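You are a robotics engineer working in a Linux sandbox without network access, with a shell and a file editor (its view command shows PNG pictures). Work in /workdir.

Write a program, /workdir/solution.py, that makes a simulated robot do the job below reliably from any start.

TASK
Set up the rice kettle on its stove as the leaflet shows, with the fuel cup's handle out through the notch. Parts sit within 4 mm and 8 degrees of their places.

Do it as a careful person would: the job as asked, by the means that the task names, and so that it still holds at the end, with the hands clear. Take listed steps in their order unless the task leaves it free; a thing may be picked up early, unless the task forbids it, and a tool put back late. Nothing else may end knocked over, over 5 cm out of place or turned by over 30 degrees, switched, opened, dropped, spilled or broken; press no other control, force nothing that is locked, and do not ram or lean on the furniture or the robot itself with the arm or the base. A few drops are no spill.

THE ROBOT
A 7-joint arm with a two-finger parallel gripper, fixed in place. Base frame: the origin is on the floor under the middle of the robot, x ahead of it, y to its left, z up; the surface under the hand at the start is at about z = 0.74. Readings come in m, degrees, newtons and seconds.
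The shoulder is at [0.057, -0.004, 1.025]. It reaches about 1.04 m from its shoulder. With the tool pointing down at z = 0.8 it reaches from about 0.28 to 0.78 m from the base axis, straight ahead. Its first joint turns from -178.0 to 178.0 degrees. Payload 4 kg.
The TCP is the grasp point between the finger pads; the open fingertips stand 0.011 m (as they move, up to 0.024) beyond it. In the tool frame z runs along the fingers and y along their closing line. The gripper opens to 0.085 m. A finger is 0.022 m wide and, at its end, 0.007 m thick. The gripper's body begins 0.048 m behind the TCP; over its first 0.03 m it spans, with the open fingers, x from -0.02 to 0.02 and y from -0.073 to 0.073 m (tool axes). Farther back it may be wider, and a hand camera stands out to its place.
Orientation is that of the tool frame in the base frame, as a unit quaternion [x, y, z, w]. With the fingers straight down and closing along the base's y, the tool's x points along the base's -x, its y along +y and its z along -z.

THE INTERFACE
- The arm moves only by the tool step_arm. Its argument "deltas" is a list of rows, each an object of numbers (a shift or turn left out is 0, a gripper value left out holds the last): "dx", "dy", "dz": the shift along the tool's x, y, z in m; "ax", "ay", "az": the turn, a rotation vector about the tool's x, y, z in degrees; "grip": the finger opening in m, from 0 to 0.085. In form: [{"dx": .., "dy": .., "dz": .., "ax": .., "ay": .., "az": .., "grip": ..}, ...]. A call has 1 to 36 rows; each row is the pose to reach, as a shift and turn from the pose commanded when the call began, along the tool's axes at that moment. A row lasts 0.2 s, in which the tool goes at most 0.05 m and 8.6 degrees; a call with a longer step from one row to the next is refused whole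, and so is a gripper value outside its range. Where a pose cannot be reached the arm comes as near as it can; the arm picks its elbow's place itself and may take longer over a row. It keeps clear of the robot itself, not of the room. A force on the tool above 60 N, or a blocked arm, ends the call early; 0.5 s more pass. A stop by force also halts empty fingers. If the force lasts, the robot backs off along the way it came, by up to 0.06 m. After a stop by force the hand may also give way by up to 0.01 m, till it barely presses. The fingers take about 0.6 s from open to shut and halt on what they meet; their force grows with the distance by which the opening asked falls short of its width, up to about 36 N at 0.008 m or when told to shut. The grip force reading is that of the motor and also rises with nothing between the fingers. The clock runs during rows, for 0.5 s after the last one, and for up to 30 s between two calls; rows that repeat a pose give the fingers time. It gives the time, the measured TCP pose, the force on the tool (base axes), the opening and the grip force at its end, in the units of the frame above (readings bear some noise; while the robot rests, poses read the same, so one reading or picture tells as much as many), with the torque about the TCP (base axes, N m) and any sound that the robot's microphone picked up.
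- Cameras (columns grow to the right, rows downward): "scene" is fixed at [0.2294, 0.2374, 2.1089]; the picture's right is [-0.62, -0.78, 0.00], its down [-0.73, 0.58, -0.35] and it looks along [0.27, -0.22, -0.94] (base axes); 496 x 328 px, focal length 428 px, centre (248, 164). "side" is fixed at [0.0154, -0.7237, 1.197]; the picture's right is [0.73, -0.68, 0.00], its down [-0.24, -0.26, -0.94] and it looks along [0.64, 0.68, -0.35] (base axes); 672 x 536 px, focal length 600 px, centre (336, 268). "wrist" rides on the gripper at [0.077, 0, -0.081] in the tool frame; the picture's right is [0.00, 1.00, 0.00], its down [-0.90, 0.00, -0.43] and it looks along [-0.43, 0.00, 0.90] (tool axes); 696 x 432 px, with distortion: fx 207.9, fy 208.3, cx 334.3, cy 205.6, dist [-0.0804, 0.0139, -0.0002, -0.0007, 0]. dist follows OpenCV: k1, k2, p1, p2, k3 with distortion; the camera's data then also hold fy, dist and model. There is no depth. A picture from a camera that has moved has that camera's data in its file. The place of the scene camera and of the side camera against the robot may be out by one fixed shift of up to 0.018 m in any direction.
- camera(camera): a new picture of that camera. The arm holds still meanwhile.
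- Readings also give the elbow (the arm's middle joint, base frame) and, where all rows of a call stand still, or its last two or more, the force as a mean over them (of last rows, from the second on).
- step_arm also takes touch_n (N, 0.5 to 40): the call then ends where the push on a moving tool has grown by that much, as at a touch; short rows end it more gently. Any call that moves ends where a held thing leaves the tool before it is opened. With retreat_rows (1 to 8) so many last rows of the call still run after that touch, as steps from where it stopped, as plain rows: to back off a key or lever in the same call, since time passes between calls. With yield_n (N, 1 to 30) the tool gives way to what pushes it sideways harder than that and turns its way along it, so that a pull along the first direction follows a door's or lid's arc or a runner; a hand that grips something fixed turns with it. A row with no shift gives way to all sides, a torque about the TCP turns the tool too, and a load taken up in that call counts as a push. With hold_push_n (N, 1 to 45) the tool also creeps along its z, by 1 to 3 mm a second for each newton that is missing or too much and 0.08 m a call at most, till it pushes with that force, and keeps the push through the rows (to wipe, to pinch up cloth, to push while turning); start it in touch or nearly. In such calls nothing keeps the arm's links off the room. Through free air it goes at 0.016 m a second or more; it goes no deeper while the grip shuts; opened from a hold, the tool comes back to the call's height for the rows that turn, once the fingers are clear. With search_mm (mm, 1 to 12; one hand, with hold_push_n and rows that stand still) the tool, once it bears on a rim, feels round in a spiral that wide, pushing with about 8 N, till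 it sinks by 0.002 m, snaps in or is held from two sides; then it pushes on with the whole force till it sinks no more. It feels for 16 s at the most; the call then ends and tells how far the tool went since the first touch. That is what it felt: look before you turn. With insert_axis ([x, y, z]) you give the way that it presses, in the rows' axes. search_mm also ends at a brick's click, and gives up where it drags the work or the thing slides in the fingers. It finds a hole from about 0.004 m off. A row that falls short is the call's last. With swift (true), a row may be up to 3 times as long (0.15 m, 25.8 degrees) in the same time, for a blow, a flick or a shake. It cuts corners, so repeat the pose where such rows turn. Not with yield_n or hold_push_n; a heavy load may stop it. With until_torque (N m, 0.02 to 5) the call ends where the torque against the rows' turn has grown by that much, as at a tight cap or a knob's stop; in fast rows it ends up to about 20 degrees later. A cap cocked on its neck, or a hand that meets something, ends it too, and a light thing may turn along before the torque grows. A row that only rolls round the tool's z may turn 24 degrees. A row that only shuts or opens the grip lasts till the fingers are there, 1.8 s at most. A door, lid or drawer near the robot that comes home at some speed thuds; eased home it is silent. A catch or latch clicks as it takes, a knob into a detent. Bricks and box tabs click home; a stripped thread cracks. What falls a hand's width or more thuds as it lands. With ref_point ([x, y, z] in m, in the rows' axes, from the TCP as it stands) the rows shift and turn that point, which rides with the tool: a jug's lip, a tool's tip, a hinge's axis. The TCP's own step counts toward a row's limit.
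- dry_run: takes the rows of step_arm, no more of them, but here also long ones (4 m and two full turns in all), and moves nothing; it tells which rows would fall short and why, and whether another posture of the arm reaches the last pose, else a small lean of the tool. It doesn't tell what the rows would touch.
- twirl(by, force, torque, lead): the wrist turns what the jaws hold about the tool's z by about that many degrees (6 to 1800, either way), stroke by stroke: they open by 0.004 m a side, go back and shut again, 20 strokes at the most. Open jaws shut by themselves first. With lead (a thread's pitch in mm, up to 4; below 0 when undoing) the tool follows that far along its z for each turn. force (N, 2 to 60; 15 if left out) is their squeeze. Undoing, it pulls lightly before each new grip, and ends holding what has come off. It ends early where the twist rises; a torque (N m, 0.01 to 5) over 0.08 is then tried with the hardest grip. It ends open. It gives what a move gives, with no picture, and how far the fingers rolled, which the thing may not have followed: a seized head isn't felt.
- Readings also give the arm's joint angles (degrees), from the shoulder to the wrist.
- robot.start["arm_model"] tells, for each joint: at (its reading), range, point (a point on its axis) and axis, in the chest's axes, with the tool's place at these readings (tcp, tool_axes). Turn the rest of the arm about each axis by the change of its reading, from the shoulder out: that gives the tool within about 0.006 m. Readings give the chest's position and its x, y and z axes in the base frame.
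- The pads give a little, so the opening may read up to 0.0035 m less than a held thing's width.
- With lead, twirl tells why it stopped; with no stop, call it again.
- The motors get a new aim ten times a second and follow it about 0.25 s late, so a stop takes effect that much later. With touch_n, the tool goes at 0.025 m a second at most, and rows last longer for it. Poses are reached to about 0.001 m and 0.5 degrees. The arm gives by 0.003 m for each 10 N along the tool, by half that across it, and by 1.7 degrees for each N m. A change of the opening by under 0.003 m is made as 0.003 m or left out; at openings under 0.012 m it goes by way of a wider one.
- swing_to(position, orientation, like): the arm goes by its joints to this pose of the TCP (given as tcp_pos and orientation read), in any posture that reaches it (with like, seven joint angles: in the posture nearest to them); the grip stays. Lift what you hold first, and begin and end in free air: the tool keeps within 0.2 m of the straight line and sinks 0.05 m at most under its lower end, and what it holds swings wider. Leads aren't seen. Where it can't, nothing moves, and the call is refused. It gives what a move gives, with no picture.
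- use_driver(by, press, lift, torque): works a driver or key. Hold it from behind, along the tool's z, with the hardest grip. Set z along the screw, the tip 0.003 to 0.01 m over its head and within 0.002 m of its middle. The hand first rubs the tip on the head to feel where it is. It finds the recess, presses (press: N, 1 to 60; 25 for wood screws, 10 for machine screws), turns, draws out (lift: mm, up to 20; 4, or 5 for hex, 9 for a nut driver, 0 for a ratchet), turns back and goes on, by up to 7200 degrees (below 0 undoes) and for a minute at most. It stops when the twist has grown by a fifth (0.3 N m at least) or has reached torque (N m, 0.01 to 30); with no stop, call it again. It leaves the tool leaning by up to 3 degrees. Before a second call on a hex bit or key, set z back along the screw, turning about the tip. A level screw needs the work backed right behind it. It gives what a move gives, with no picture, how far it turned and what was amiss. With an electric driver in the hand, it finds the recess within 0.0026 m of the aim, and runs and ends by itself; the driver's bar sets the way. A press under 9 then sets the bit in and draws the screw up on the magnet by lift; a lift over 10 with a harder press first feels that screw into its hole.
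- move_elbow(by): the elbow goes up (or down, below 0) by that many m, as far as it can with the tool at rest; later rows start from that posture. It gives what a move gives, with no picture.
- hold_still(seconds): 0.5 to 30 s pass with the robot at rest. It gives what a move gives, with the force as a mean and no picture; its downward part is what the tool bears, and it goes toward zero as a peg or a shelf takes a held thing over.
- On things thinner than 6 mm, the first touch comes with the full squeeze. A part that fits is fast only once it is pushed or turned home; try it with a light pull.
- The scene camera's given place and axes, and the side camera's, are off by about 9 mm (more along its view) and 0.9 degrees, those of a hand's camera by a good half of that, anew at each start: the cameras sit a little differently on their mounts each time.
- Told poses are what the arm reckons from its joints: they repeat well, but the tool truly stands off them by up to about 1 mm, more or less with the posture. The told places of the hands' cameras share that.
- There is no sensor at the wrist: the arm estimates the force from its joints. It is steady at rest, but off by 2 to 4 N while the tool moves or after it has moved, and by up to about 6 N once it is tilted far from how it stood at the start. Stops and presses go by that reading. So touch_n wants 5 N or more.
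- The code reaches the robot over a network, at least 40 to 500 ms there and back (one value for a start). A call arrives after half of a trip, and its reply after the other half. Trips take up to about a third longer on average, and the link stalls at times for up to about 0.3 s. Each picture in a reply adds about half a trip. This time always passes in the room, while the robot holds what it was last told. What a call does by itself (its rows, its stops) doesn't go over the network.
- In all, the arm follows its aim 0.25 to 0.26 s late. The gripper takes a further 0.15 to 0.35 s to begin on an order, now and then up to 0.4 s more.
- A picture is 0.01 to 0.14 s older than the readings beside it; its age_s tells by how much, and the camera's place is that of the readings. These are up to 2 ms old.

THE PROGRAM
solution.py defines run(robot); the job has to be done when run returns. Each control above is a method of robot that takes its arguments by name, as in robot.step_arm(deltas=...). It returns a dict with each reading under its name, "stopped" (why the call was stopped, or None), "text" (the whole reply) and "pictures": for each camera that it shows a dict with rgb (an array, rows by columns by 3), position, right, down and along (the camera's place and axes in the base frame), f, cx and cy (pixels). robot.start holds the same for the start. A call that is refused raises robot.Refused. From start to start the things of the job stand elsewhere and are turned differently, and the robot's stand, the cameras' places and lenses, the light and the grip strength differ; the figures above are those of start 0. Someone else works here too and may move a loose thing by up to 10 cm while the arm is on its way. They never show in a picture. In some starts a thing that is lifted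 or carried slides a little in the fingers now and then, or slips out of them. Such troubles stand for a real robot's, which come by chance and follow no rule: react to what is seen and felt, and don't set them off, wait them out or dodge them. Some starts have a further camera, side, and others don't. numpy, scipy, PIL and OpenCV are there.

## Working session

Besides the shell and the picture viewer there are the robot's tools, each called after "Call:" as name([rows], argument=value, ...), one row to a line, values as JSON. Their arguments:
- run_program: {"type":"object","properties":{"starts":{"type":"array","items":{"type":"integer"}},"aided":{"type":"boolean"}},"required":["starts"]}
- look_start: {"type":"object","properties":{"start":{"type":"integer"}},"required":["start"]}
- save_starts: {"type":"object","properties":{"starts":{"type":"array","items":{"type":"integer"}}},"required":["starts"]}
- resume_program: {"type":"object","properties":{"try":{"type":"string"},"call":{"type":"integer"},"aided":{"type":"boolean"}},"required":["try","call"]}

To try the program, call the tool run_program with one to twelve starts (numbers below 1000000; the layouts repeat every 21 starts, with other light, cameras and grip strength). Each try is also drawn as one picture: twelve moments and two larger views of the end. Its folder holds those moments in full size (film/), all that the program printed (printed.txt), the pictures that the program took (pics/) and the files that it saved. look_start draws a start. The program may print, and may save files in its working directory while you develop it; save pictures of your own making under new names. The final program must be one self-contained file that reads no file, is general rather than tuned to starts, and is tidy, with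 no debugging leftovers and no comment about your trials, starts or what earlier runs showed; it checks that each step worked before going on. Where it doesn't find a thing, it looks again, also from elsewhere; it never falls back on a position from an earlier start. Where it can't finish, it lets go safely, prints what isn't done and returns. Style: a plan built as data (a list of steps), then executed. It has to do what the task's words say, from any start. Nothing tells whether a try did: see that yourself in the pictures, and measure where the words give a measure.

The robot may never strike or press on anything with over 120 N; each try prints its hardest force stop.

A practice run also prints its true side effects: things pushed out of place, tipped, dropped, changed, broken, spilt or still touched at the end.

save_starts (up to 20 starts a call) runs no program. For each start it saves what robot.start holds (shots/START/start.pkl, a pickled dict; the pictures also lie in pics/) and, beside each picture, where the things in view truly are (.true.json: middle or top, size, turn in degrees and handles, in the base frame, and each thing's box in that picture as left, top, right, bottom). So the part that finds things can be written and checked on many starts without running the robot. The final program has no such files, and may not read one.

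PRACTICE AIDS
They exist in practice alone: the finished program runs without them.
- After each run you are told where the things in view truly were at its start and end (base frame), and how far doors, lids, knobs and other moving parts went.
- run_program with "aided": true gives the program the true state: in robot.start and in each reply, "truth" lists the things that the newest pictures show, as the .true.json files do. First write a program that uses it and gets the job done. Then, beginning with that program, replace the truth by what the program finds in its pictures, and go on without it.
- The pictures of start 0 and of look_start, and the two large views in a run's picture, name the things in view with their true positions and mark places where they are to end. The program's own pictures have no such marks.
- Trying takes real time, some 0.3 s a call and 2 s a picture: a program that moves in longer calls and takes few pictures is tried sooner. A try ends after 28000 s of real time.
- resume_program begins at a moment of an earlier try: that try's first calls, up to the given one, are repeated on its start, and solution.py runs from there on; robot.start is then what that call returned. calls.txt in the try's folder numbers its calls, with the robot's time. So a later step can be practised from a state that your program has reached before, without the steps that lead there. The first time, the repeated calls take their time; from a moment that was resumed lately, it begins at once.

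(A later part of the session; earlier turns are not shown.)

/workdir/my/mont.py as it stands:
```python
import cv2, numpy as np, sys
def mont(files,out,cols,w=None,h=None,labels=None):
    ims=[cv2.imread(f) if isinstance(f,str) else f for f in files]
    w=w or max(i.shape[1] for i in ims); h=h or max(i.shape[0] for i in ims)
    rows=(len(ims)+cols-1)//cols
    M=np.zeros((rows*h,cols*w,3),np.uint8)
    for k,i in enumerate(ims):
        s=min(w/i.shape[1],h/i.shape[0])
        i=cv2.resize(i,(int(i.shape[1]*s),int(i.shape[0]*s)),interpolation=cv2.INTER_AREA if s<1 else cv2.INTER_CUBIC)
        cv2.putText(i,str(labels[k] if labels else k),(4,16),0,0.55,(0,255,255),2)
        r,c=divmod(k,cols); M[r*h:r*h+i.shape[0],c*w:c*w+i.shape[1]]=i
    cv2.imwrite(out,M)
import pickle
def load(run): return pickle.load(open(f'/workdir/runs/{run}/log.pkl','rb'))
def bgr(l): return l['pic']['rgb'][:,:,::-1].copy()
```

```bash
cd /workdir/dev; cat p4_arm.py; cat dbg.py; cat ed.py
```

```text
# ------------------------------------------------------------------------------------------ the arm

BASE_AXIS = np.array([0.06, 0.0, 0.0])
SHOULDER = np.array([0.06, 0.0, 1.025])
WRIST = np.array([0.0, 0.0, -0.31])  # the wrist's centre in the tool frame
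NEAREST, FARTHEST = 0.265, 0.722     # of the wrist from the shoulder
FINGERS_DOWN = np.diag([-1.0, 1.0, -1.0])


class Setback(Exception):
    """A step did not go as planned."""


def hand_pose(p, yaw, lean=(0.0, 0.0, 0.0)):
    """Fingers down and the camera looking along `yaw`, then leaned by a level rotation vector."""
    return Pose(p, rot(lean) @ rot(yaw * UP) @ FINGERS_DOWN)


def yaw_and_lean(hand):
    axis = np.cross(-UP, hand.R[:, 2])
    lean = axis / max(norm(axis), 1e-9) * np.degrees(np.arctan2(norm(axis), -hand.R[2, 2]))
    return Pose(R=rot(-lean) @ hand.R @ FINGERS_DOWN).yaw, lean


def azimuth(p):
    return bearing(p - BASE_AXIS)


def roll(hand):
    """About the angle at which the last joint stands for this pose; its range ends near 180 either way."""
    return wrap(yaw_and_lean(hand)[0] - azimuth(hand(WRIST)) - 180)


def in_reach(hand):
    return NEAREST <= norm(hand(WRIST) - SHOULDER) <= FARTHEST


def into_reach(hand):
    """The pose, shifted level toward or away from the base until the arm reaches it."""
    wrist = hand(WRIST) - SHOULDER
    level = norm(wrist[:2])
    wanted = np.clip(level, NEAREST, np.sqrt(FARTHEST ** 2 - wrist[2] ** 2))
    return hand + heading(bearing(wrist)) * (wanted - level)


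def at_height(pose, z):
    return pose + (z - pose.p[2]) * UP


def between(start, goal, count):
    """Evenly spaced poses on the short way from start to goal, the goal last."""
    turn = rotvec(goal.R @ start.R.T)
    return [Pose(start.p + share * (goal.p - start.p), rot(share * turn) @ start.R)
            for share in np.arange(1, count + 1) / count]


def separation(first, second):
    """The distance and the angle between two poses."""
    return norm(first.p - second.p), norm(rotvec(first.R.T @ second.R))


class Arm:
    def __init__(self, robot):
        self.robot, self.state, self.mount = robot, robot.start, Pose()
        self.aim = self.pose  # an estimate of the commanded pose, from which rows are counted

    @property
    def pose(self):
        return Pose(self.state["tcp_pos"], Rotation.from_quat(self.state["orientation"]).as_matrix())

    @property
    def opening(self):
        return self.state["width"]

    @property
    def flipped(self):
        """Whether the shoulder faces away from the hand, so that the first joint is near the end of its range."""
        return abs(self.state["joint angles"][0] - azimuth(self.pose(WRIST))) > 90

    def call(self, control, **arguments):
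        try:
            return getattr(self.robot, control)(**arguments)
        except self.robot.Refused as refusal:
            raise Setback(f"the robot refused a call ({refusal})") from refusal

    def look(self):
        return View(self.call("camera", camera="wrist")["pictures"]["wrist"], self.pose, self.opening, self.mount)

    def path(self, start, goal, pace=0.04, turn=8.0):
        """Eased poses from start to goal that turn the way the last joint's range allows."""
        (yaw0, lean0), (yaw1, lean1) = yaw_and_lean(start), yaw_and_lean(goal)
        now = self.state["joint angles"][6]
        swing = roll(goal) - now - wrap(roll(start) - now) + azimuth(goal(WRIST)) - azimuth(start(WRIST))
        swing += wrap(yaw1 - yaw0 - swing)
        count = 3 + int(max(norm(goal.p - start.p) / pace, (abs(swing) + norm(lean1 - lean0)) / turn))
        shares = np.cumsum([min(1.0, 0.4 * (row + 1), 0.4 * (count - row)) for row in range(count)])
        return [hand_pose(start.p + share * (goal.p - start.p), yaw0 + share * swing, lean0 + share * (lean1 - lean0))
                for share in shares / shares[-1]]

    def follow(self, poses, opening=None, **options):
        """Runs through the poses; False where the arm was stopped on the way."""
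        steps = [self.aim]
        for pose in poses:
            shift, turn = separation(steps[-1], pose)
            steps += between(steps[-1], pose, 1 + int(max(shift / 0.046, turn / 8.2)))
        for first in range(1, len(steps), 35):
            batch, rows, start = steps[first:first + 35], [], self.aim
            for step in (start.inverse @ pose for pose in batch):
                row = dict(zip(("dx", "dy", "dz", "ax", "ay", "az"), map(float, np.r_[step.p, rotvec(step.R)])))
                rows.append(row if opening is None else {**row, "grip": float(opening)})
            self.state = self.call("step_arm", deltas=rows + rows[-1:], **options)
            self.aim = self.pose if self.state["stopped"] else batch[-1]
            if self.state["stopped"]:
                return False
        fine = separation(self.aim, self.pose)[0] < 0.002 and separation(steps[0], self.pose)[0] < 0.03
        self.aim = between(self.aim, self.pose, 2)[0] if fine else self.pose
        return True

    def move(self, poses, opening=None):
        if not self.follow(poses, opening):
            raise Setback(f"the arm was stopped: {self.state['stopped']}")
        shift, turn = separation(self.pose, poses[-1])
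        if shift > 0.005 or turn > 2.5:
            raise Setback("the arm did not reach its pose")

    def feel_toward(self, goal, pace, force):
        """Goes straight for the goal until the tool meets something; True if it did."""
        return not self.follow(between(self.aim, goal, 1 + int(norm(goal.p - self.aim.p) / pace)), touch_n=force)

    def grip(self, opening):
        self.state = self.call("step_arm", deltas=[{"grip": float(np.clip(opening, 0.0, 0.085))}])

    def raise_elbow(self):
        if abs(self.state["joint angles"][2]) > 20:
            self.state = self.call("move_elbow", by=0.4)
            self.aim = self.pose

    def unflip(self):
        """Swings by the joints into the posture with the shoulder facing the hand and the elbow up."""
        hand = self.pose
        like = [float(azimuth(hand(WRIST))), 20.0, 0.0, 80.0, 0.0, 80.0, self.state["joint angles"][6]]
        self.state = self.call("swing_to", position=hand.p.tolist(), orientation=list(self.state["orientation"]), like=like)
        self.aim = self.pose


# ------------------------------------------------------------------------------------------ grips

@dataclass
class Pinch:
    """A place to grip a part, in the part's frame."""
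    point: np.ndarray  # between the fingertips
    yaw: float
    width: float
    room: float = 0.022   # by how much the jaws open beyond the width
    floor: float = 0.003  # no corner of a finger goes lower

    def hand(self, lean=0.0, cant=0.0):
        """The hand's pose, leaned about the closing line and canted about the line across it."""
        R = hand_pose(self.point, self.yaw).R @ rot((0, lean, 0)) @ rot((cant, 0, 0))
        corner = 0.011 * abs(R[2, 0]) + (self.opening / 2 + 0.007) * abs(R[2, 1])
        tips = np.r_[self.point[:2], max(self.point[2], self.floor + corner)]
        sunk = R[:, 2] * [1, 1, 0] * 0.006
        return Pose(tips + sunk - R[:, 2] * fingertip(self.width), R)

    @property
    def opening(self):
        return self.width + self.room


def round_pinches(radius, z, width, angles=range(0, 360, 15), sides=(90, -90), **more):
    return [Pinch(radius * heading(angle) + z * UP, angle + side, width, **more) for angle in angles for side in sides]


# Grips with which a part can be set in its place.
PINCHES = {
    SLAB: [],
    STOVE: round_pinches(0.0535, 0.05, 0.009, range(45, 316, 15)),
    CUP: [Pinch(np.array([0.0775, 0, 0.009]), 0, 0.014)],
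    FUEL: round_pinches(0, 0.0225, 0.036, sides=[0]),
    RING: round_pinches(0.0528, 0.005, 0.017),
    KETTLE: round_pinches(0.044, 0.044, 0.005, floor=0.036),
    STEAMER: round_pinches(0, 0.012, 0.016, sides=[0], floor=0.006),
    LID: round_pinches(0, 0.022, 0.048, (90, 270), [0], floor=0.021),
}

# Further grips that only serve to shift a part on the table.
SHIFTING_PINCHES = {
    SLAB: round_pinches(0.0683, 0.0135, 0.02, room=0.016, floor=0.0135),
    CUP: [Pinch(np.array([0.0775, 0, 0.009]), 180, 0.014)]
    + round_pinches(0, 0.006, 0.048, [a + b for a in (0, 180) for b in range(-45, 46, 15)], [0], room=0.018),
    FUEL: round_pinches(0, 0.008, 0.036, sides=[0]),
    LID: round_pinches(0.018, 0.022, 0.012, (0, 180), room=0.012, floor=0.0205),
}


@lru_cache(maxsize=None)
def hand_skin(millimetres):
    return np.vstack([box.skin(0.012) for box in finger_boxes(millimetres / 1000) + WRIST_BOXES])


def hand_points(opening):
    return hand_skin(round(opening * 1000))


def clearance(points, scene):
    return min((part.distance(pose.inverse(points)).min() for part, pose in scene.items()), default=1.0)


def headroom(points, scene, margin):
    """How far the points have to be raised to pass over all the parts of the scene."""
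    rise = [TABLE_Z + margin - points[:, 2].min()]
    for part, pose in scene.items():
        skin = pose(part.skin)
        low, high = skin.min(0), skin.max(0)
        over = norm(points[:, :2] - (low + high)[:2] / 2) < norm(skin[:, :2] - (low + high)[:2] / 2).max() + margin
        if over.any():
            rise.append(high[2] + margin - points[over, 2].min())
    return max(rise)




# ======== development wrapper ========
import pickle, traceback, time as _time
_NAMES={'slab':SLAB,'stove':STOVE,'cup':CUP,'block':FUEL,'ring':RING,'kettle':KETTLE,'insert':STEAMER,'lid':LID}
_S=dict(log=[],job=None,ctx=[],n=0,t=0.0,truth={},calls=[])
def _tp(truth):
    out={}
    for t in truth or []:
        p=_NAMES.get(t['name'].split()[-1])
        if p is None: continue
        c=np.array(t['centre']); c[2]=t['foot_top_z'][0]; yaw=t['yaw']-90
        if p is CUP: c=c-0.035*heading(yaw)
        out[p]=Pose.upright(c,yaw)
    return out
def _f(p): return f"[{p.p[0]:.4f} {p.p[1]:.4f} {p.p[2]:.4f} y{p.yaw:.1f} t{p.tilt:.1f}]"
_out=[]
def _say(*a): _out.append(f"{_S['n']:3d} {_S['t']:5.0f}s "+' '.join(str(x) for x in a))
class _Rec:
    def __init__(s,r): s._r=r; s.start=r.start; s.Refused=r.Refused; s.last=r.start
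    def __getattr__(s,name):
        fn=getattr(s._r,name)
        def call(**kw):
            r=fn(**kw); _S['n']+=1
            if name=='camera':
                j=_S['job']; pk=lambda p:(p.p,p.R)
                _S['truth']=_tp(r.get('truth'))
                _S['log'].append(dict(tag='/'.join(_S['ctx']),n=_S['n'],last={k:v for k,v in s.last.items() if k not in('pictures','truth','arm_model')},pic=r['pictures'][kw['camera']],truth=r.get('truth'),
                    mount=pk(j.arm.mount),scene={p.name:pk(q) for p,q in j.scene.items()},stack=[p.name for p in j.stack],held=j.held and (_hp(j).name,pk(_hh(j))),leaflet=j.leaflet and pk(j.leaflet)))
                _say('  pic',len(_S['log'])-1,'/'.join(_S['ctx']))
            elif name!='dry_run':
                s.last=r; _S['t']=r['time']
                _S['calls'].append((_S['n'],name,{k:v for k,v in kw.items() if k!='deltas'},{k:v for k,v in r.items() if k not in('pictures','truth')}))
                extra=[l for l in r['text'].split('\n') if l.split(':')[0] not in ('time','tcp_pos','orientation','wrist_force','ft_torque','width','gripper_force','joint angles','elbow','chest position','chest axes',"joints allow a turn about the tool's z of")]
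                if extra and name!='move_elbow' and not extra[0].startswith('mean'): _say('  #',' | '.join(extra)[:150],r['tcp_pos'],r['width'],r['wrist_force'])
            return r
        return call
def _hp(j): return j.held[0] if isinstance(j.held,tuple) else j.held.part
def _hh(j): return j.held[1] if isinstance(j.held,tuple) else j.held.pose
def _wrap(name,after=None):
    if not hasattr(Job,name): return
    fn=getattr(Job,name)
    def w(self,*a,**k):
        _S['job']=self; x=a[0] if a else None
        pn=getattr(getattr(x,'part',x),'name','')
        before=(dict(self.scene),self.held and _hh(self))
        _S['ctx'].append(name+(':'+pn if pn and not any(pn in c for c in _S['ctx']) else ''))
        try:
            r=fn(self,*a,**k)
            if after: after(self,a,r,before)
            return r
        except Setback as e:
            if not hasattr(e,'said'): e.said=1; _say('SETBACK',name,e)
            raise
        finally: _S['ctx'].pop()
    setattr(Job,name,w)
def _err(part,pose):
    t=_S['truth'].get(part)
    return '' if t is None else f" err {((pose.p-t.p)*1e3).round(1)}"+(f" {wrap(pose.yaw-t.yaw,part.period):.1f}" if part.period else '')
def _stock(j,a,r,b):
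    _say('mount',(j.arm.mount.p*1e3).round(2),rotvec(j.arm.mount.R).round(2),'leaflet',_f(j.leaflet))
    for p,q in j.scene.items(): _say('   ',p.name,_f(q))
_wrap('take_stock',_stock); _wrap('search',_stock)
_wrap('locate',lambda j,a,r,b:_say('locate',a[0].name,_f(j.scene[a[0]])+_err(a[0],j.scene[a[0]]),_S.get('q')))
_wrap('refresh',lambda j,a,r,b:_say('refresh',r,a[1].name,_f(j.scene[a[1]])+_err(a[1],j.scene[a[1]]) if a[1] in j.scene else 'LOST',_S.get('q')))
_wrap('refresh_stack',lambda j,a,r,b:_say('stack',r,((j.scene[SLAB].p-b[0][SLAB].p)*1e3).round(2),_err(j.stack[-1],j.scene[j.stack[-1]])))
def _mh(j,a,r,b):
    d=_hh(j)@b[1].inverse
    _say('held',((_hh(j).p-b[1].p)*1e3).round(1),rotvec(d.R).round(1),f'q{r.quality:.2f}','w',j.arm.opening,_err(_hp(j),r.pose))
_wrap('measure_held',_mh)
_wrap('pick',lambda j,a,r,b:_say('pick',a[0].name,'J',[round(x) for x in j.arm.state['joint angles']],'lean',round(180-j.arm.pose.tilt)))
_wrap('seat',lambda j,a,r,b:_say('seated',a[0].part.name,(((j.arm.pose@_hh(j)).p-j.goal(a[0]).p)*1e3).round(1),j.arm.state['wrist_force']))
def _in(j,a,r,b):
    for s in PLAN:
        if j.piled(s.part) and (s.part not in j.stack or s.part is j.stack[-1]) and s.base in j.scene:
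            pose=j.scene[s.part]; g=j.goal(s)
            _say('sits',s.part.name,s.part in j.stack,((pose.p-g.p)*1e3).round(1),'tilt',round(pose.tilt,1),'turn',round(wrap(pose.yaw-g.yaw,s.part.period or 1e-9),1),_S.get(s.part.name),_err(s.part,pose))
    for p in b[0]:
        if p not in j.scene: _say('LOST',p.name,_S.get(p.name))
_wrap('inspect',_in)
_fa=find_seated
def find_seated(*a):
    r=_fa(*a); _S[a[1].name]=f"q{r.quality:.2f} s{r.shown:.2f}"; return r
for _n in ('survey','calibrate_on','advance','drag','set_down','trace_stack'): _wrap(_n)
_judge=judge
def judge(*a,**k):
    r=_judge(*a,**k); _S['q']=f"q{r.quality:.2f} s{r.shown:.2f}"; return r
_run=run
def run(robot):
    t0=_time.process_time()
    try: _run(_Rec(robot))
    except Exception: _say(traceback.format_exc()); print(traceback.format_exc()[-600:])
    _say('cpu',round(_time.process_time()-t0))
    open('trace.txt','w').write('\n'.join(_out)+'\n')
    pickle.dump(_S['log'],open('log.pkl','wb')); pickle.dump(_S['calls'],open('calls.pkl','wb'))
def sub(f,a,b,new):
    s=open(f).read(); i=s.index(a); j=s.index(b,i) if b else len(s)
    open(f,'w').write(s[:i]+new+s[j:])
def rep(f,a,b):
    s=open(f).read(); assert s.count(a)==1,(s.count(a),a); open(f,'w').write(s.replace(a,b))
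```

```bash
cd /workdir/dev; cat p5_job.py
```

```text
# ------------------------------------------------------------------------------------------ the job

@dataclass
class Step:
    """Set `part` on `base`."""
    part: Part
    base: Part
    level: float  # of its foot above the slab's foot
    hover: float  # how far above that it is lined up
    play: float   # how far it may be set off the base's axis, toward the slab's


PLAN = [
    Step(STOVE, SLAB, level=0.012, hover=0.02, play=0.0),
    Step(CUP, STOVE, level=0.02, hover=0.085, play=0.0005),
    Step(FUEL, CUP, level=0.028, hover=0.028, play=0.001),
    Step(RING, STOVE, level=0.084, hover=0.021, play=0.0),
    Step(KETTLE, RING, level=0.072, hover=0.043, play=0.002),
    Step(STEAMER, KETTLE, level=0.106, hover=0.051, play=0.0006),
    Step(LID, KETTLE, level=0.138, hover=0.019, play=0.0006),
]

# The leaning leaflet and the goods behind it, in the frame of the leaflet's lower edge.
BACKDROP = [Box((-0.3, -0.4 * z), (-0.22, 0.22), (0, z + 0.04)) for z in np.arange(0, 0.25, 0.04)]
BACKDROP += [Box((-0.3, -0.07), (-0.8, 0.8), (0, 0.22))]

SURVEY = [(0.5, -0.36), (0.5, -0.1), (0.52, 0.16), (0.48, 0.44)]
SURVEY_Z = 1.06
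LOOK_HEIGHT = 0.07
CARRY_HEIGHT = 0.025
MOST_ACTIONS, MOST_SETBACKS = 70, 16


@dataclass
class Grip:
    pinch: Pinch
    hand: Pose  # in the part's frame
    cant: float = 0.0


@dataclass
class Held:
    part: Part
    pose: Pose  # in the tool frame
    width: float


class Job:
    def __init__(self, robot):
        self.arm = Arm(robot)
        self.scene = {}      # the pose of each part that has been found and is not in the hand
        self.stack = []      # the parts that have been seen in their places
        self.doubt = False   # whether something may have changed on the slab since it was last inspected
        self.leaflet = None
        self.held = None

    # -------------------------------------------------------------------------------------- looking

    def detect(self, views, part):
        """The best sighting of an upright part on the table, or None."""
        others, best = without(self.scene, part), (0.0, None)
        for view in views:
            for place in likely_places(view, part, TABLE_Z):
                if self.is_open_table(place, part.radius, others):
                    seen = find_near(view, part, Pose(place), others, 0.005)
                    seen.quality *= colour_match(view, part, seen.pose, others)
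                    rank = seen.quality * min(seen.shown, 0.5) / (0.3 + norm(place - view.camera.p))
                    if seen.sure and rank > best[0]:
                        best = rank, seen
        return best[1]

    def is_open_table(self, place, radius, scene):
        apart = all(norm((pose.p - place)[:2]) > 0.75 * (part.radius + radius) for part, pose in scene.items())
        return apart and self.backdrop_gap(place[None]) > 0.5 * radius

    def backdrop_gap(self, points):
        if self.leaflet is None:
            return 1.0
        local = self.leaflet.inverse(points)
        return min(box.distance(local).min() for box in BACKDROP)

    def survey(self, shift=0.0):
        """Pictures of the whole table from above."""
        hand = self.arm.pose
        stops = SURVEY if hand.p[1] < 0 else SURVEY[::-1]
        yaw = 90 if (roll(hand) < 0) != bool(shift) else 270
        views = []
        for x, y in stops:
            self.travel(into_reach(hand_pose((x + shift, y + shift, SURVEY_Z), yaw)), 0.085)
            views.append(self.arm.look())
        return views

    def take_stock(self):
        """Finds the leaflet and the slab, calibrates the camera on the slab, and finds the other parts."""
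        for shift in (0.0, 0.06, -0.06):
            views = self.survey(shift)
            clearness, self.leaflet = max((find_leaflet(view) for view in views), key=lambda found: found[0])
            slab = self.detect(views, SLAB) if clearness > 0.15 else None
            if slab and self.calibrate_on(slab.pose):
                for part in PARTS[1:]:
                    self.note(part, self.detect(views, part))
                self.stack = [SLAB]
                return
        raise Setback("the leaflet or the slab was not found")

    def calibrate_on(self, slab):
        views, out = [], azimuth(slab.p)
        stances = [(-120, 0.0, 0.17, 0), (-40, 0.1, 0.2, 12), (40, -0.1, 0.2, 20), (120, 0.0, 0.17, 0)]
        for turn, aside, height, lean in stances[::1 if roll(self.arm.pose) < 0 else -1]:
            place = slab.p + aside * heading(out + 90) - 0.003 * lean * heading(out) + height * UP
            self.travel(into_reach(hand_pose(place, out + 180 + turn, lean * heading(out - 90))))
            views.append(self.arm.look())
        self.scene[SLAB] = calibrate(views, self.arm.mount, slab)
        return all(judge([view], SLAB, self.scene[SLAB], {}).sure for view in views)

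    def note(self, part, sighting):
        if sighting:
            self.scene[part] = sighting.pose
        else:
            self.scene.pop(part, None)

    def search(self, part):
        """Looks the table over, from other places each time, until the part is found."""
        for shift in (0.0, 0.06, -0.06):
            views = self.survey(shift)
            self.scene = {other: pose for other, pose in self.scene.items() if self.piled(other)}
            for other in PARTS:
                if other not in self.scene:
                    self.note(other, self.detect(views, other))
            if part in self.scene:
                return
        raise Setback(f"the {part.name} was not found")

    def piled(self, part):
        """Whether the part lies on the slab, in its place or not."""
        return part in self.scene and norm((self.scene[part].p - self.scene[SLAB].p)[:2]) < 0.03

    def look_down_on(self, place, top):
        """A picture with the camera straight over the place."""
        out = azimuth(place)
        self.travel(into_reach(hand_pose(np.r_[(place - 0.06 * heading(out))[:2], top + 0.09], out + 180)), 0.085)
        return self.arm.look()

    def locate(self, part):
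        """Measures a loose part from above, following it if it has been moved."""
        for _ in range(5):
            if part not in self.scene:
                self.search(part)
            before = self.scene[part]
            view = self.look_down_on(before.p, before.p[2] + part.height)
            seen = find_near(view, part, before, self.scene)
            self.note(part, seen if seen.sure and seen.quality > 0.45 else self.detect([view], part))
            if part in self.scene and norm((self.scene[part].p - before.p)[:2]) < 0.015:
                return
        raise Setback(f"the {part.name} could not be measured")

    def refresh(self, view, part):
        """Measures a loose part afresh; False if it is not where it was."""
        guess = best_overlay([view], part, [self.scene[part]], grid(0.003, 0.001), self.scene)
        seen = fit([view], part, guess, self.scene, UNMOVED)
        if seen.sure:
            self.scene[part] = seen.pose
        return seen.sure

    def refresh_stack(self, views, further):
        """Measures the stack afresh as one body, with `further` hiding some of it; False if it is not where it was."""
        group, scene = {part: self.scene[part] for part in self.stack}, {**self.scene, **further}
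        if sum(view.sees(pose(part.points), scene, part).sum() for view in views for part, pose in group.items()) < 30:
            return True
        shifts = grid(0.004, 0.001)
        scores = sum(overlay(view, part, pose, shifts, scene) for view in views for part, pose in group.items())
        group = {part: pose + shifts[scores.argmax()] for part, pose in group.items()}
        group = fit_group(views, group, scene, UNMOVED, group[SLAB])
        matches = [(pose, view.match(part, pose, {**scene, **group}, 1.5)) for view in views for part, pose in group.items()]
        if sum(match.support(pose) for pose, match in matches) < 0.3 * sum(len(match.points) for _, match in matches):
            return False
        self.move_pile(group[SLAB] @ self.scene[SLAB].inverse)
        return True

    def move_pile(self, motion):
        self.scene.update({part: motion @ pose for part, pose in self.scene.items() if self.piled(part)})

    def trace_stack(self):
        """Finds the stack again by its highest part, after it has been pushed aside."""
        part = max(self.stack, key=lambda part: self.scene[part].p[2] + part.height)
        before = self.scene[part]
        for aside in (0.0, 0.08, -0.08):
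            view = self.look_down_on(before.p + (0, aside, 0), before.p[2] + part.height + 0.06)
            for place in likely_places(view, part, before.p[2]):
                seen = find_near(view, part, Pose(place, before.R), {}, 0.005)
                if seen.sure and norm(place - before.p) < 0.13:
                    turn = wrap(seen.pose.yaw - before.yaw, part.period) if part.period else 0.0
                    return self.move_pile(Pose.upright(seen.pose.p, turn) @ Pose(-before.p))
        raise Setback("the stack was not found")

    def measure_held(self, view):
        """Measures the part in the hand, unless the fingers hide nearly all of it."""
        held = self.held
        seen = find_in_hand(view, held.part, view.hand @ held.pose)
        if seen.quality < 0.25:
            raise Setback(f"the {held.part.name} is not seen in the hand")
        if seen.sure and (seen.shown > 0.3 or not held.part.period):
            held.pose = view.hand.inverse @ seen.pose
        return seen

    def inspect(self):
        """Measures the parts on the slab from two places; up to the first that is out of place they are the stack."""
        place = self.scene[SLAB].p
        top = max(pose.p[2] + part.height for part, pose in self.scene.items() if self.piled(part))
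        aside = heading(azimuth(place) + 90)
        aside *= np.copysign(0.08, aside @ (self.arm.pose.p - place))
        views = [self.look_down_on(place + aside, top), self.look_down_on(place, top)]
        if not self.refresh_stack(views, {}):
            return self.trace_stack()
        pile = [step for step in PLAN if self.piled(step.part)]
        for step in pile:
            part, known = step.part, self.scene[step.part]
            seated = Pose.upright(np.r_[known.p[:2], self.scene[SLAB].p[2] + step.level], known.yaw)
            seen = find_seated(views, part, seated, self.scene)
            if step is pile[-1] and part not in self.stack:
                self.note(part, seen if seen.sure else None)
            elif seen.sure and seen.shown > 0.3 and seen.quality > judge(views, part, known, self.scene).quality + 0.05:
                self.scene[part] = seen.pose
        self.stack, self.doubt = [SLAB] + [step.part for step in takewhile(self.sits, PLAN)], False

    def sits(self, step):
        part = step.part
        if not self.piled(part):
            return False
        pose, goal = self.scene[part], self.goal(step)
        middle = pose(part.height / 2 * UP)
        off = max(norm((middle - self.scene[base].p)[:2]) for base in (step.base, SLAB))
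        turn = wrap(pose.yaw - goal.yaw, part.period) if part.period else 0.0
        return off < 0.003 and abs(pose.p[2] - goal.p[2]) < 0.0025 and pose.tilt < 3 and abs(turn) < 5

    # -------------------------------------------------------------------------------------- moving

    def body(self, opening=None):
        """Points on the hand and on what it holds, in the tool frame."""
        points = hand_points(max(self.arm.opening, opening or 0.0))
        return np.vstack([points, self.held.pose(self.held.part.skin)]) if self.held else points

    def safe_height(self, hand, body):
        """The least height of the hand at which it passes over everything; a held part is kept low."""
        points = hand(body)
        if self.held:
            return hand.p[2] + headroom(points, self.scene, CARRY_HEIGHT)
        return hand.p[2] + max(headroom(points, self.scene, 0.015), TABLE_Z + 0.11 - points[:, 2].min())

    def mend_posture(self):
        arm = self.arm
        if arm.flipped:
            arm.follow([into_reach(at_height(arm.aim, SURVEY_Z + 0.04))])
            arm.follow(arm.path(arm.aim, hand_pose(arm.aim.p, azimuth(arm.aim.p) + 180)))
            arm.raise_elbow()
            arm.unflip()

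    def travel(self, goal, opening=None):
        """Goes up, across and down to the goal, over the parts and clear of the leaflet."""
        arm, body, start = self.arm, self.body(opening), self.arm.aim
        pacing = dict(pace=0.03, turn=7.0) if self.held else {}
        poses = [start] + arm.path(start, goal, **pacing)
        needs = np.array([self.safe_height(pose, body) for pose in poses])
        needs[[0, -1]] = np.maximum(needs[[0, -1]], [start.p[2], goal.p[2]])
        rows = np.arange(len(poses))
        heights = (needs - 0.02 * np.maximum(np.abs(rows[:, None] - rows) - 1, 0)).max(1)
        poses = [into_reach(at_height(pose, z)) for pose, z in zip(poses, heights)]
        for row in rows[1:-1]:
            for _ in range(min(row, len(poses) - 1 - row, 8)):
                if self.backdrop_gap(poses[row](body)) > 0.01:
                    break
                poses[row] += (-0.01, 0, 0)
        if heights[0] > start.p[2] + 0.002:
            poses[:1] = arm.path(start, poses[0], **pacing)
        self.follow(poses, opening)
        if not self.held:
            arm.raise_elbow()
        if norm(poses[-1].p - goal.p) > 0.001:
            self.go(goal, **pacing)

    def go(self, goal, opening=None, **pacing):
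        self.follow(self.arm.path(self.arm.aim, goal, **pacing), opening)

    def follow(self, poses, opening):
        try:
            self.arm.move(poses, opening)
        finally:
            self.check_hold()

    def check_hold(self):
        held = self.held
        if held and self.arm.opening < held.width - 0.003:
            pose, self.held = self.arm.pose @ held.pose, None
            self.scene[held.part] = pose
            self.doubt |= norm((pose.p - self.scene[SLAB].p)[:2]) < 0.16
            if not self.piled(held.part):
                self.scene[held.part] = Pose.upright(np.r_[pose.p[:2], TABLE_Z], pose.yaw)
            raise Setback(f"the {held.part.name} slipped out of the fingers")

    # -------------------------------------------------------------------------------------- planning

    def goal(self, step):
        slab, base = self.scene[SLAB].p, self.scene[step.base].p
        off = (base - slab) * [1, 1, 0]
        place = slab + off * max(0.0, 1 - step.play / (norm(off) + 1e-9)) + step.level * UP
        return Pose.upright(place, self.leaflet.yaw if step.part is STOVE else self.scene[STOVE].yaw)

    @staticmethod
    def alike(part, goal):
        """The poses that look the same as the goal."""
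        return [goal @ Pose.upright((0, 0, 0), turn) for turn in np.arange(0, 360, part.period or 15)]

    def cost(self, hand, opening, scene, rise):
        """How awkward a pose of the hand is; infinite where it cannot be taken."""
        if not (in_reach(hand) and in_reach(hand + rise * UP) and abs(roll(hand)) < 158):
            return np.inf
        points = hand(hand_points(opening))
        gap = min(clearance(points, scene), self.backdrop_gap(points))
        if gap < 0.003:
            return np.inf
        stretch = norm(hand(WRIST) - SHOULDER)
        return (max(0.0, 0.025 - gap) * 200 + max(0.0, abs(roll(hand)) - 130) / 10
                + max(0.0, stretch - 0.66) * 20 + max(0.0, 0.32 - stretch) * 20)

    def obstacles(self, part):
        """What the hand has to keep clear of; the grips themselves are made to fit into the stack."""
        return {other: pose for other, pose in without(self.scene, part).items()
                if not (self.piled(part) and self.piled(other))}

    def plan_direct(self, step, pose):
        """The handiest grip that takes the part at `pose` and also sets it in its place, or None."""
        part, best = step.part, (np.inf, None)
        loose = without(self.scene, part, *self.stack)
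        goals = self.alike(part, self.goal(step))
        for pinch in PINCHES[part]:
            hand = pinch.hand()
            taking = self.cost(pose @ hand, pinch.opening, without(self.scene, part), LOOK_HEIGHT)
            if taking >= best[0]:
                continue
            for goal in sorted(goals, key=lambda g: abs(roll(g @ hand) - roll(pose @ hand))):
                cost = taking + abs(roll(goal @ hand) - roll(pose @ hand)) / 120
                if cost < best[0]:
                    cost += self.cost(goal @ hand, pinch.width + 0.01, loose, max(step.hover + 0.01, 0.04))
                    best = min(best, (cost, (Grip(pinch, hand), goal)), key=lambda option: option[0])
        return best[1]

    def plan_shift(self, part):
        """The handiest grip, upright or leaning, that lifts the part where it stands."""
        pose, best = self.scene[part], (np.inf, None)
        leans = [0, 10, -10, 17, -17, 24, -24, 30, -30, 36, -36]
        cants = [0, 8, -8, 16, -16, 22, -22] if part is LID else [0]
        pinches = PINCHES[part] if self.piled(part) else SHIFTING_PINCHES.get(part, []) + PINCHES[part]
        for lean, cant, pinch in product(leans, cants, pinches):
            cost = abs(lean) / 10 + abs(cant) / 3
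            if cost >= best[0] or (cant and pinch.width > 0.02):
                continue
            hand = pinch.hand(lean, cant)
            cost += self.cost(pose @ hand, pinch.opening, self.obstacles(part), LOOK_HEIGHT)
            if cost < best[0] and part.distance(hand(hand_points(pinch.opening))).min() > 0.0005:
                best = cost, Grip(pinch, hand, cant)
        if best[1] is None:
            raise Setback(f"no grip reaches the {part.name}")
        return best[1]

    def free_spots(self, part, pose):
        """Clear poses on the table within easy reach, the nearest and least obstructed first."""
        others, spots = without(self.scene, part), []
        for shift, turn in product(grid(0.36, 0.03), (0, 45, -45, 90, -90) if part.period else (0,)):
            spot = Pose.upright(np.r_[(pose.p + shift)[:2], TABLE_Z], pose.yaw + turn)
            if not (0.36 < norm((spot.p - BASE_AXIS)[:2]) < 0.64 and spot.p[0] > 0.4 and abs(spot.p[1]) < 0.48):
                continue
            gap = clearance(spot(part.skin[::3]), others)
            if gap > 0.025:
                way = np.vstack([Pose(p, spot.R)(part.skin[::3]) for p in np.linspace(pose.p, spot.p, 8)[2:]])
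                spots.append((norm(shift) + 3 * headroom(way, others, 0.008) + 3 * max(0.0, 0.06 - gap)
                              + abs(turn) / 2000, spot))
        return [spot for _, spot in sorted(spots, key=lambda option: option[0])]

    # -------------------------------------------------------------------------------------- handling

    def reach_for(self, part, grip):
        """Brings the open fingers round the part."""
        arm, pinch = self.arm, grip.pinch
        opening = pinch.width + 0.012 if self.piled(part) else pinch.opening
        self.travel(self.scene[part] @ grip.hand + LOOK_HEIGHT * UP, opening)
        if not self.refresh(arm.look(), part):
            raise Setback(f"the {part.name} has been moved")
        hand = self.scene[part] @ grip.hand
        self.go(hand + (part.height - pinch.point[2] + 0.012) * UP, pace=0.02)
        if arm.feel_toward(hand, 0.005, 8.0) and arm.pose.p[2] > hand.p[2] + 0.003:
            raise Setback(f"the fingers met something on the way to the {part.name}")

    def pick(self, part, grip):
        """Takes the part and lifts it a little."""
        arm, width = self.arm, grip.pinch.width
        self.reach_for(part, grip)
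        opening = arm.opening
        arm.grip(0.0)
        if abs(arm.opening - width) > 0.004:
            arm.grip(opening)
            raise Setback(f"the fingers did not close on the {part.name}")
        self.held = Held(part, arm.pose.inverse @ self.scene.pop(part), min(arm.opening, width))
        self.go(arm.aim + CARRY_HEIGHT * UP, pace=0.008)
        self.measure_held(arm.look())

    def drag(self, step, grip):
        """Slides a part that is too far off for a square grip nearer, with the open fingers astride it."""
        part = step.part
        pose, others = self.scene[part], without(self.scene, part)
        ways = [length * heading(azimuth(pose.p) + 180 + turn)
                for length, turn in product(np.arange(0.03, 0.2, 0.02), (0, 20, -20))]
        ways = [way for way in ways
                if all(clearance((pose + share * way)(part.skin), others) > 0.008 for share in (0.3, 0.6, 1.0))]
        if not ways:
            raise Setback(f"there is no room to slide the {part.name}")
        way = next((way for way in ways if self.plan_direct(step, pose + 0.8 * way)), ways[-1])
        self.reach_for(part, grip)
        self.go(self.arm.aim + way, pace=0.008)
        self.scene[part] += way
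        self.go(self.arm.aim + -0.04 * self.arm.aim.R[:, 2], pace=0.012)

    def release(self):
        """Opens the jaws a little and draws them straight up."""
        arm, held = self.arm, self.held
        self.scene[held.part], self.held = arm.pose @ held.pose, None
        arm.grip(max(held.width + 0.008, 0.018))
        self.go(into_reach(arm.aim + 0.04 * UP), pace=0.012)
        self.go(into_reach(arm.aim + 0.04 * UP), max(held.width + 0.02, 0.05), pace=0.02)

    def set_down(self, fits=lambda spot: True):
        """Sets the held part on the nearest free spot of the table that fits."""
        arm, held = self.arm, self.held
        for spot in self.free_spots(held.part, arm.pose @ held.pose):
            hand = spot @ held.pose.inverse
            if self.cost(hand, held.width + 0.02, self.scene, 0.08) < 3 and fits(spot):
                self.travel(hand + CARRY_HEIGHT * UP)
                arm.feel_toward(hand + -0.003 * UP, 0.002, 6.0)
                self.check_hold()
                self.release()
                self.scene[held.part] = spot
                return
        raise Setback(f"there is no room for the {held.part.name}")

    def seat(self, step, turn):
        """Lines the held part up over its place and lowers it until it sits at the right depth."""
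        arm, held, part = self.arm, self.held, step.part

        def placing():
            goal = self.goal(step)
            return Pose.upright(goal.p, goal.yaw + turn) @ held.pose.inverse

        aside = 0.13 * heading(bearing((arm.pose @ held.pose).p - self.scene[SLAB].p))
        for leeway in (0.0035, 0.0035, 0.0035, 0.01):
            beside = placing() + aside + step.hover * UP
            self.travel(into_reach(at_height(beside, max(beside.p[2], self.safe_height(beside, self.body())))))
            before = self.measure_held(arm.look())
            self.doubt = True
            self.travel(placing() + step.hover * UP)
            view = arm.look()
            seen = fit([view], part, view.hand @ held.pose, {}, IN_HAND / 4)
            if seen.quality < 0.6 * before.quality:
                continue
            held.pose = view.hand.inverse @ seen.pose
            if not self.refresh_stack([view], {part: seen.pose}):
                raise Setback("the stack is not where it was")
            hand = placing()
            self.go(hand + (step.hover - 0.005) * UP, pace=0.004, turn=3.0)
            if not arm.feel_toward(hand + 0.009 * UP, 0.004, 7.0):
                arm.feel_toward(hand + -0.002 * UP, 0.0015, 7.0)
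            self.check_hold()
            if arm.pose.p[2] < hand.p[2] + leeway:
                return
            self.go(hand + step.hover * UP, pace=0.01)
        raise Setback(f"the {part.name} did not sink into its place")

    def advance(self, step):
        """Takes the next action that brings the step's part toward its place."""
        part = step.part
        strays = [later.part for later in PLAN if self.piled(later.part) and later.part not in self.stack]
        if strays:
            self.doubt = True
            self.pick(strays[-1], self.plan_shift(strays[-1]))
            return self.set_down()
        self.locate(part)
        plan = self.plan_direct(step, self.scene[part])
        if plan is None:
            grip = self.plan_shift(part)
            if grip.cant:
                return self.drag(step, grip)
            self.pick(part, grip)
            return self.set_down(lambda spot: self.plan_direct(step, spot))
        self.pick(part, plan[0])
        self.seat(step, plan[1].yaw - self.goal(step).yaw)
        self.release()

    def remaining(self, plan):
        return [step for step in plan if step.part not in self.stack]

    def carry_out(self, plan):
        """Works through the plan; after a setback it goes on from what it then sees."""
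        setbacks = 0
        for _ in range(MOST_ACTIONS):
            if setbacks == MOST_SETBACKS or not (self.remaining(plan) or self.doubt):
                return
            try:
                if self.held:
                    self.set_down()
                self.mend_posture()
                if not self.stack:
                    self.take_stock()
                elif self.doubt:
                    self.inspect()
                else:
                    self.advance(self.remaining(plan)[0])
            except Setback as setback:
                print(f"Setback: {setback}.")
                setbacks += 1

    def withdraw(self):
        """Puts down what is still in the hand and takes the hand up, clear of everything."""
        arm = self.arm
        with suppress(Setback):
            if self.held:
                self.set_down()
        with suppress(Setback):
            if self.held:
                arm.feel_toward(at_height(arm.aim, TABLE_Z), 0.004, 6.0)
                self.release()
        with suppress(Setback):
            self.go(into_reach(at_height(arm.aim, max(arm.aim.p[2], SURVEY_Z))))


def run(robot):
    job = Job(robot)
    job.carry_out(PLAN)
    job.withdraw()
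    undone = [step.part.name for step in job.remaining(PLAN)]
    if undone or job.doubt:
        print("Not finished. Not in place:", ", ".join(undone) or "none known, but the last check failed")
    else:
        print("The rice kettle is set up.")
```

```bash
cd /workdir; grep -h -B3 -A1 "SETBACK.*slipped" runs/01[2-5]*/trace.txt | cut -c1-230 | head -90; cat my/lib.py; cat dev/x2.py; cat my/sh.py
```

```text
193   361s   pic 56 advance:lid/pick
193   361s SETBACK measure_held the lid is not seen in the hand
194   364s   # stopped in row 8: the held thing left the tool; the commanded pose is now the measured one [0.7263, -0.2517, 0.8226] 0.0 [-0.8, 1.9, -0.1]
194   364s SETBACK set_down the lid slipped out of the fingers
194   364s cpu 25
--
141   242s held [ 0.  -0.7 -0.6] [-0.3 -0.1 -0. ] q0.75 w 0.0175  err [-1.  -0.5  1.1]
141   242s pick ring J [26, 60, -7, 55, 7, 65, 36] lean 0
142   243s   # stopped in row 5: the held thing left the tool; the commanded pose is now the measured one [0.6304, 0.2713, 0.8484] 0.0 [1.0, 1.5, 1.1]
142   243s SETBACK seat the ring slipped out of the fingers
147   251s   pic 38 advance:ring/locate
--
 48   101s   pic 16 advance:fuel cup/pick
 48   101s refresh True fuel cup [0.5555 0.1407 0.7400 y99.8 t0.0] err [ 0.4  0.1 -0. ] -0.2 q0.83 s0.71
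 52   107s   # stopped in row 5: the held thing left the tool; the commanded pose is now the measured one [0.5427, 0.2172, 0.7928] 0.0 [-1.4, 0.7, -1.4]
 52   107s SETBACK pick the fuel cup slipped out of the fingers
 55   113s   pic 17 advance:fuel cup/locate
--
 49   105s   pic 16 advance:fuel cup/pick
 49   105s refresh True fuel cup [0.4734 0.2466 0.7400 y139.9 t0.0] err [-0.4  0.1 -0. ] -0.1 q0.83 s0.71
 53   112s   # stopped in row 6: the held thing left the tool; the commanded pose is now the measured one [0.4135, 0.2968, 0.7935] 0.0 [-0.6, 1.3, -0.5]
 53   112s SETBACK pick the fuel cup slipped out of the fingers
 56   118s   pic 17 advance:fuel cup/locate
--
132   243s held [-0.8  0.6  0.2] [-0.6 -0.1 -0.4] q0.78 w 0.0176  err [ 0.1 -0.2  1.5]
132   243s pick ring J [13, 60, 7, 54, -7, 66, -35] lean 0
133   245s   # stopped in row 7: the held thing left the tool; the commanded pose is now the measured one [0.6307, 0.08, 0.8747] 0.0 [-1.8, -0.4, 0.5]
133   245s SETBACK seat the ring slipped out of the fingers
136   250s   pic 37 advance:ring/locate
--
191   336s   pic 53 advance:steamer/pick
191   336s refresh True steamer [0.7536 -0.3945 0.7400 y-0.3 t0.0] err [-0.4  0.5 -0. ] q0.61 s0.76
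195   343s   # stopped in row 7: the held thing left the tool; the commanded pose is now the measured one [0.7469, -0.3912, 0.7993] 0.0 [-3.0, 0.7, -0.6]
195   343s SETBACK pick the steamer slipped out of the fingers
198   347s   pic 54 advance:steamer/locate
--
112   197s held [-2.1  0.9 -0.4] [-0.  -0.4 -1. ] q0.75 w 0.0176  err [ 0.4 -1.3  0.3]
112   197s pick ring J [30, 68, 4, 38, 3, 67, -42] lean 10
113   199s   # stopped in row 8: the held thing left the tool; the commanded pose is now the measured one [0.6062, 0.2581, 0.7926] 0.0 [-1.0, 0.0, -0.5]
113   199s SETBACK set_down the ring slipped out of the fingers
116   204s   pic 34 advance:ring/locate
--
139   309s   pic 39 advance:fuel block/seat
139   309s held [-0.4  0.1  0.2] [-0.  -0.5  0. ] q0.61 w 0.0356  err [-0.8 -0.4  1. ]
140   313s   # stopped in row 12: the held thing left the tool; the commanded pose is now the measured one [0.6776, 0.0983, 0.9013] 0.0232 [-0.2, 0.0, 1.3]
140   313s SETBACK seat the fuel block slipped out of the fingers
143   320s   pic 40 inspect
--
190   401s held [0.2 0.1 0.2] [ 0.  -0.4  0. ] q0.67 w 0.016  err [-1.   0.6  0.3]
190   401s pick steamer J [-17, 58, 13, 58, -12, 65, 14] lean 0
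191   404s   # stopped in row 7: the held thing left the tool; the commanded pose is now the measured one [0.643, -0.1305, 0.8073] 0.0 [1.8, -2.4, -1.2]
191   404s SETBACK seat the steamer slipped out of the fingers
193   406s   pic 52 advance:steamer/locate
--
224   468s   pic 61 advance:lid/pick
224   468s refresh True lid [0.7579 -0.0430 0.7400 y149.6 t0.0] err [-0.1  0.  -0. ] 0.6 q0.69 s0.77
228   477s   # stopped in row 7: the held thing left the tool; the commanded pose is now the measured one [0.7583, -0.0426, 0.8088] 0.0323 [1.0, -3.5, 1.6]
228   477s SETBACK pick the lid slipped out of the fingers
230   481s   pic 62 advance:lid/locate
import glob,pickle,json
exec(''.join(open(f).read() for f in sorted(glob.glob('/workdir/dev/p[1-9]_*.py'))))
from mont import *
NAMES={'slab':SLAB,'stove':STOVE,'cup':CUP,'block':FUEL,'ring':RING,'kettle':KETTLE,'insert':STEAMER,'lid':LID}
def tposes(truth):
    out={}
    for t in truth or []:
        p=NAMES.get(t['name'].split()[-1])
        if p is None: continue
        c=np.array(t['centre']); c[2]=t['foot_top_z'][0]; yaw=t['yaw']-90
        if p is CUP: c=c-0.035*heading(yaw)
        out[p]=Pose.upright(c,yaw)
    return out
def mkview(l,mount):
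    s=l['last']; return View(l['pic'],Pose(s['tcp_pos'],Rotation.from_quat(s['orientation']).as_matrix()),s['width'],mount)
def draw(v,scene,sc=2,only=None,box=None):
    im=cv2.resize(v.rgb[:,:,::-1].clip(0,255).astype(np.uint8),None,fx=sc,fy=sc,interpolation=cv2.INTER_CUBIC)
    cs,_=cv2.findContours(cv2.resize(v.free,None,fx=sc,fy=sc).astype(np.uint8),cv2.RETR_LIST,cv2.CHAIN_APPROX_SIMPLE); cv2.drawContours(im,cs,-1,(255,0,255),1)
    for p,pose in scene.items():
        if only and p not in only: continue
        P=pose(p.points); ok=v.sees(P,scene,own=p)
        for u in v.project(P[ok]): cv2.circle(im,tuple(int(round(16*((x+.5)*sc-.5))) for x in u),12,(0,255,0),-1,cv2.LINE_AA,4)
    if box: im=im[box[1]*sc:box[3]*sc,box[0]*sc:box[2]*sc]
    return im.copy()
def shot(s):
    d=pickle.load(open(f'/workdir/shots/{s}/start.pkl','rb')); T=[]
    for f in glob.glob(f'/workdir/shots/{s}/pics/*.true.json'): T+=json.load(open(f))['things']
    return dict(pic=d['pictures']['wrist'],last=d,truth=T,tag=str(s))

import json, os
def _restore(robot,src):
    L=pickle.load(open(f'/workdir/runs/{src}/log.pkl','rb'))
    l=min(L,key=lambda l:abs(l['last']['time']-robot.start['time'])); BY={p.name:p for p in PARTS}
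    job=Job(robot); _S['job']=job
    job.arm.mount=Pose(*l['mount']); job.leaflet=Pose(*l['leaflet']); job.stack=[BY[n] for n in l['stack']]
    job.scene={BY[n]:Pose(*q) for n,q in l['scene'].items()}
    if l['held']: job.held=Held(BY[l['held'][0]],Pose(*l['held'][1]),job.arm.opening)
    return job
def _report(job,tag):
    r=job.arm.robot.camera(camera='scene'); r2=job.arm.robot.camera(camera='wrist'); s=job.scene[SLAB].p; out={}
    for t in r['truth']+r2['truth']:
        p=_NAMES.get(t['name'].split()[-1]); c=np.array(t['centre'])
        if p and (p is _S['part'] or (norm((c-s)[:2])<0.1 and t.get('tilt',0)>1)): out[p.name]=f"r{norm((c-s)[:2])*1e3:.0f} z{(c[2]-TABLE_Z)*1e3:.0f} t{t.get('tilt')}"
    print(tag,out); _say(tag,out)
def _run(robot):
    q=json.load(open('/workdir/dev/exp.json')); e=q.pop(0); json.dump(q,open('/workdir/dev/exp.json','w'))
    job=_restore(robot,e['src']); arm=job.arm; held=job.held; part=_S['part']=held.part
    step=[s for s in PLAN if s.part is part][0]; pose=arm.pose@held.pose; s=job.scene[SLAB].p
    way=heading(bearing(pose.p-s)+e.get('turn',0))
    over=arm.aim+(s-pose.p)*[1,1,0]; z=job.safe_height(over,job.body())
    job.travel(into_reach(at_height(over+way*e['d'],z)))
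    job.doubt=True
    if e.get('lean'): job.go(Pose(arm.aim.p+0.015*UP,arm.aim.R@rot((0,e['lean'],0))))
    arm.grip(held.width+0.008); robot.hold_still(seconds=1); arm.grip(0)
    try: job.check_hold()
    except Setback as x: print(x)
    _report(job,str(e))
    if e.get('go',1):
        globals()['MOST_SETBACKS']=e.get('tries',3)
        job.carry_out(PLAN[:PLAN.index(step)+1]); job.withdraw(); _report(job,'end')
# usage: sh.py run cols scale box idx...   draws truth (green) and the program's belief (red) 
import sys
from lib import *
BY={p.name:p for p in PARTS}
def belief(l):
    sc={BY[n]:Pose(*q) for n,q in l['scene'].items()}
    v=mkview(l,Pose(*l['mount']))
    if l['held']: sc[BY[l['held'][0]]]=v.hand@Pose(*l['held'][1])
    return v,sc
if __name__=='__main__':
    run,cols,sc,box=sys.argv[1],int(sys.argv[2]),int(sys.argv[3]),sys.argv[4]
    box=tuple(map(int,box.split(','))) if ',' in box else None
    L=load(run); ims=[]; labs=[]
    for a in sys.argv[5:]:
        raw=a.endswith('r'); l=L[int(a.rstrip('r'))]; v,s=belief(l)
        ims.append(draw(v,{} if raw else s,sc,box=box)); labs.append(a)
    mont(ims,'o.png',cols,labels=labs)
```

```bash
cd /workdir/my; cat mont.py; python3 - <<'E'
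from lib import *
for r in ['016_start29','017_start22','018_start22','019_start22','020_start22','021_start22','022_start22']:
    L=load(r); print(r,len(L),[l['tag'][-22:] for l in L][:14])
L=load('017_start22')
for t in L[0]['truth']:
    if 'block' in t['name']: print(t)
E
grep -n "slipped" /workdir/runs/015_start29/trace.txt
```

```text
import cv2, numpy as np, sys
def mont(files,out,cols,w=None,h=None,labels=None):
    ims=[cv2.imread(f) if isinstance(f,str) else f for f in files]
    w=w or max(i.shape[1] for i in ims); h=h or max(i.shape[0] for i in ims)
    rows=(len(ims)+cols-1)//cols
    M=np.zeros((rows*h,cols*w,3),np.uint8)
    for k,i in enumerate(ims):
        s=min(w/i.shape[1],h/i.shape[0])
        i=cv2.resize(i,(int(i.shape[1]*s),int(i.shape[0]*s)),interpolation=cv2.INTER_AREA if s<1 else cv2.INTER_CUBIC)
        cv2.putText(i,str(labels[k] if labels else k),(4,16),0,0.55,(0,255,255),2)
        r,c=divmod(k,cols); M[r*h:r*h+i.shape[0],c*w:c*w+i.shape[1]]=i
    cv2.imwrite(out,M)
import pickle
def load(run): return pickle.load(open(f'/workdir/runs/{run}/log.pkl','rb'))
def bgr(l): return l['pic']['rgb'][:,:,::-1].copy()
82:140   313s SETBACK seat the fuel block slipped out of the fingersTraceback (most recent call last):
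  File "<stdin>", line 3, in <module>
  File "/workdir/my/mont.py", line 14, in load
    def load(run): return pickle.load(open(f'/workdir/runs/{run}/log.pkl','rb'))
                                      ~~~~^^^^^^^^^^^^^^^^^^^^^^^^^^^^^^^^^^^^^
FileNotFoundError: [Errno 2] No such file or directory: '/workdir/runs/016_start29/log.pkl'
```

```bash
cd /workdir/my; ls ../runs/016_start29 ../runs/017_start22; python3 - <<'E'
from lib import *
for r in ['017_start22','018_start22','019_start22','020_start22','021_start22','022_start22']:
    L=load(r); print(r,len(L),[l['tag'][-16:] for l in L][:12])
L=load('017_start22')
for t in L[0]['truth']:
    if 'block' in t['name']: print(t)
L=load('015_start29')
for t in L[41]['truth']:
    if 'block' in t['name']: print(t)
E
sed -n 78,92p /workdir/runs/015_start29/trace.txt | cut -c1-200
```

```text
../runs/016_start29:
calls.txt
film
film.png
pics
printed.txt
solution.py

../runs/017_start22:
calls.pkl
calls.txt
film
film.png
log.pkl
pics
printed.txt
solution.py
trace.txt
017_start22 2 ['', '']
018_start22 2 ['', '']
019_start22 2 ['', '']
020_start22 2 ['', '']
021_start22 2 ['', '']
022_start22 2 ['', '']
{'name': 'blue fuel block', 'centre': [0.563, 0.038, 0.796], 'size': [0.036, 0.036, 0.03], 'yaw': 167.0, 'tilt': 8, 'foot_top_z': [0.778, 0.814]}
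{'name': 'blue fuel block', 'centre': [0.679, 0.098, 0.783], 'size': [0.036, 0.036, 0.03], 'yaw': 69.0, 'tilt': 180, 'foot_top_z': [0.768, 0.798]}
137   304s pick fuel block J [-20, 57, 8, 59, -8, 65, -107] lean 0
139   309s   pic 39 advance:fuel block/seat
139   309s held [-0.4  0.1  0.2] [-0.  -0.5  0. ] q0.61 w 0.0356  err [-0.8 -0.4  1. ]
140   313s   # stopped in row 12: the held thing left the tool; the commanded pose is now the measured one [0.6776, 0.0983, 0.9013] 0.0232 [-0.2, 0.0, 1.3]
140   313s SETBACK seat the fuel block slipped out of the fingers
143   320s   pic 40 inspect
145   322s   pic 41 inspect
145   322s stack True [-0.05  0.16 -0.02]  err [-0.9 -0.4 -0.3] -2.3
145   322s sits fuel block True [ 1.4 -1.   0. ] tilt 0.0 turn -0.0 q0.77 s0.50  err [-0.  -0.2 -0.3]
148   328s   pic 42 advance:ring/locate
148   328s locate ring [0.6774 0.2895 0.7400 y4.0 t0.0] err [ 0.4 -0.5 -0. ] q0.74 s0.71
152   338s   pic 43 advance:ring/pick
152   338s refresh True ring [0.6773 0.2900 0.7400 y4.0 t0.0] err [ 0.3 -0.   0. ] q0.71 s0.63
157   347s   pic 44 advance:ring/pick
157   347s held [-0.1 -0.4 -0.5] [ 0.2 -0.2  0. ] q0.79 w 0.0176  err [-0.3  0.2  1.7]
```

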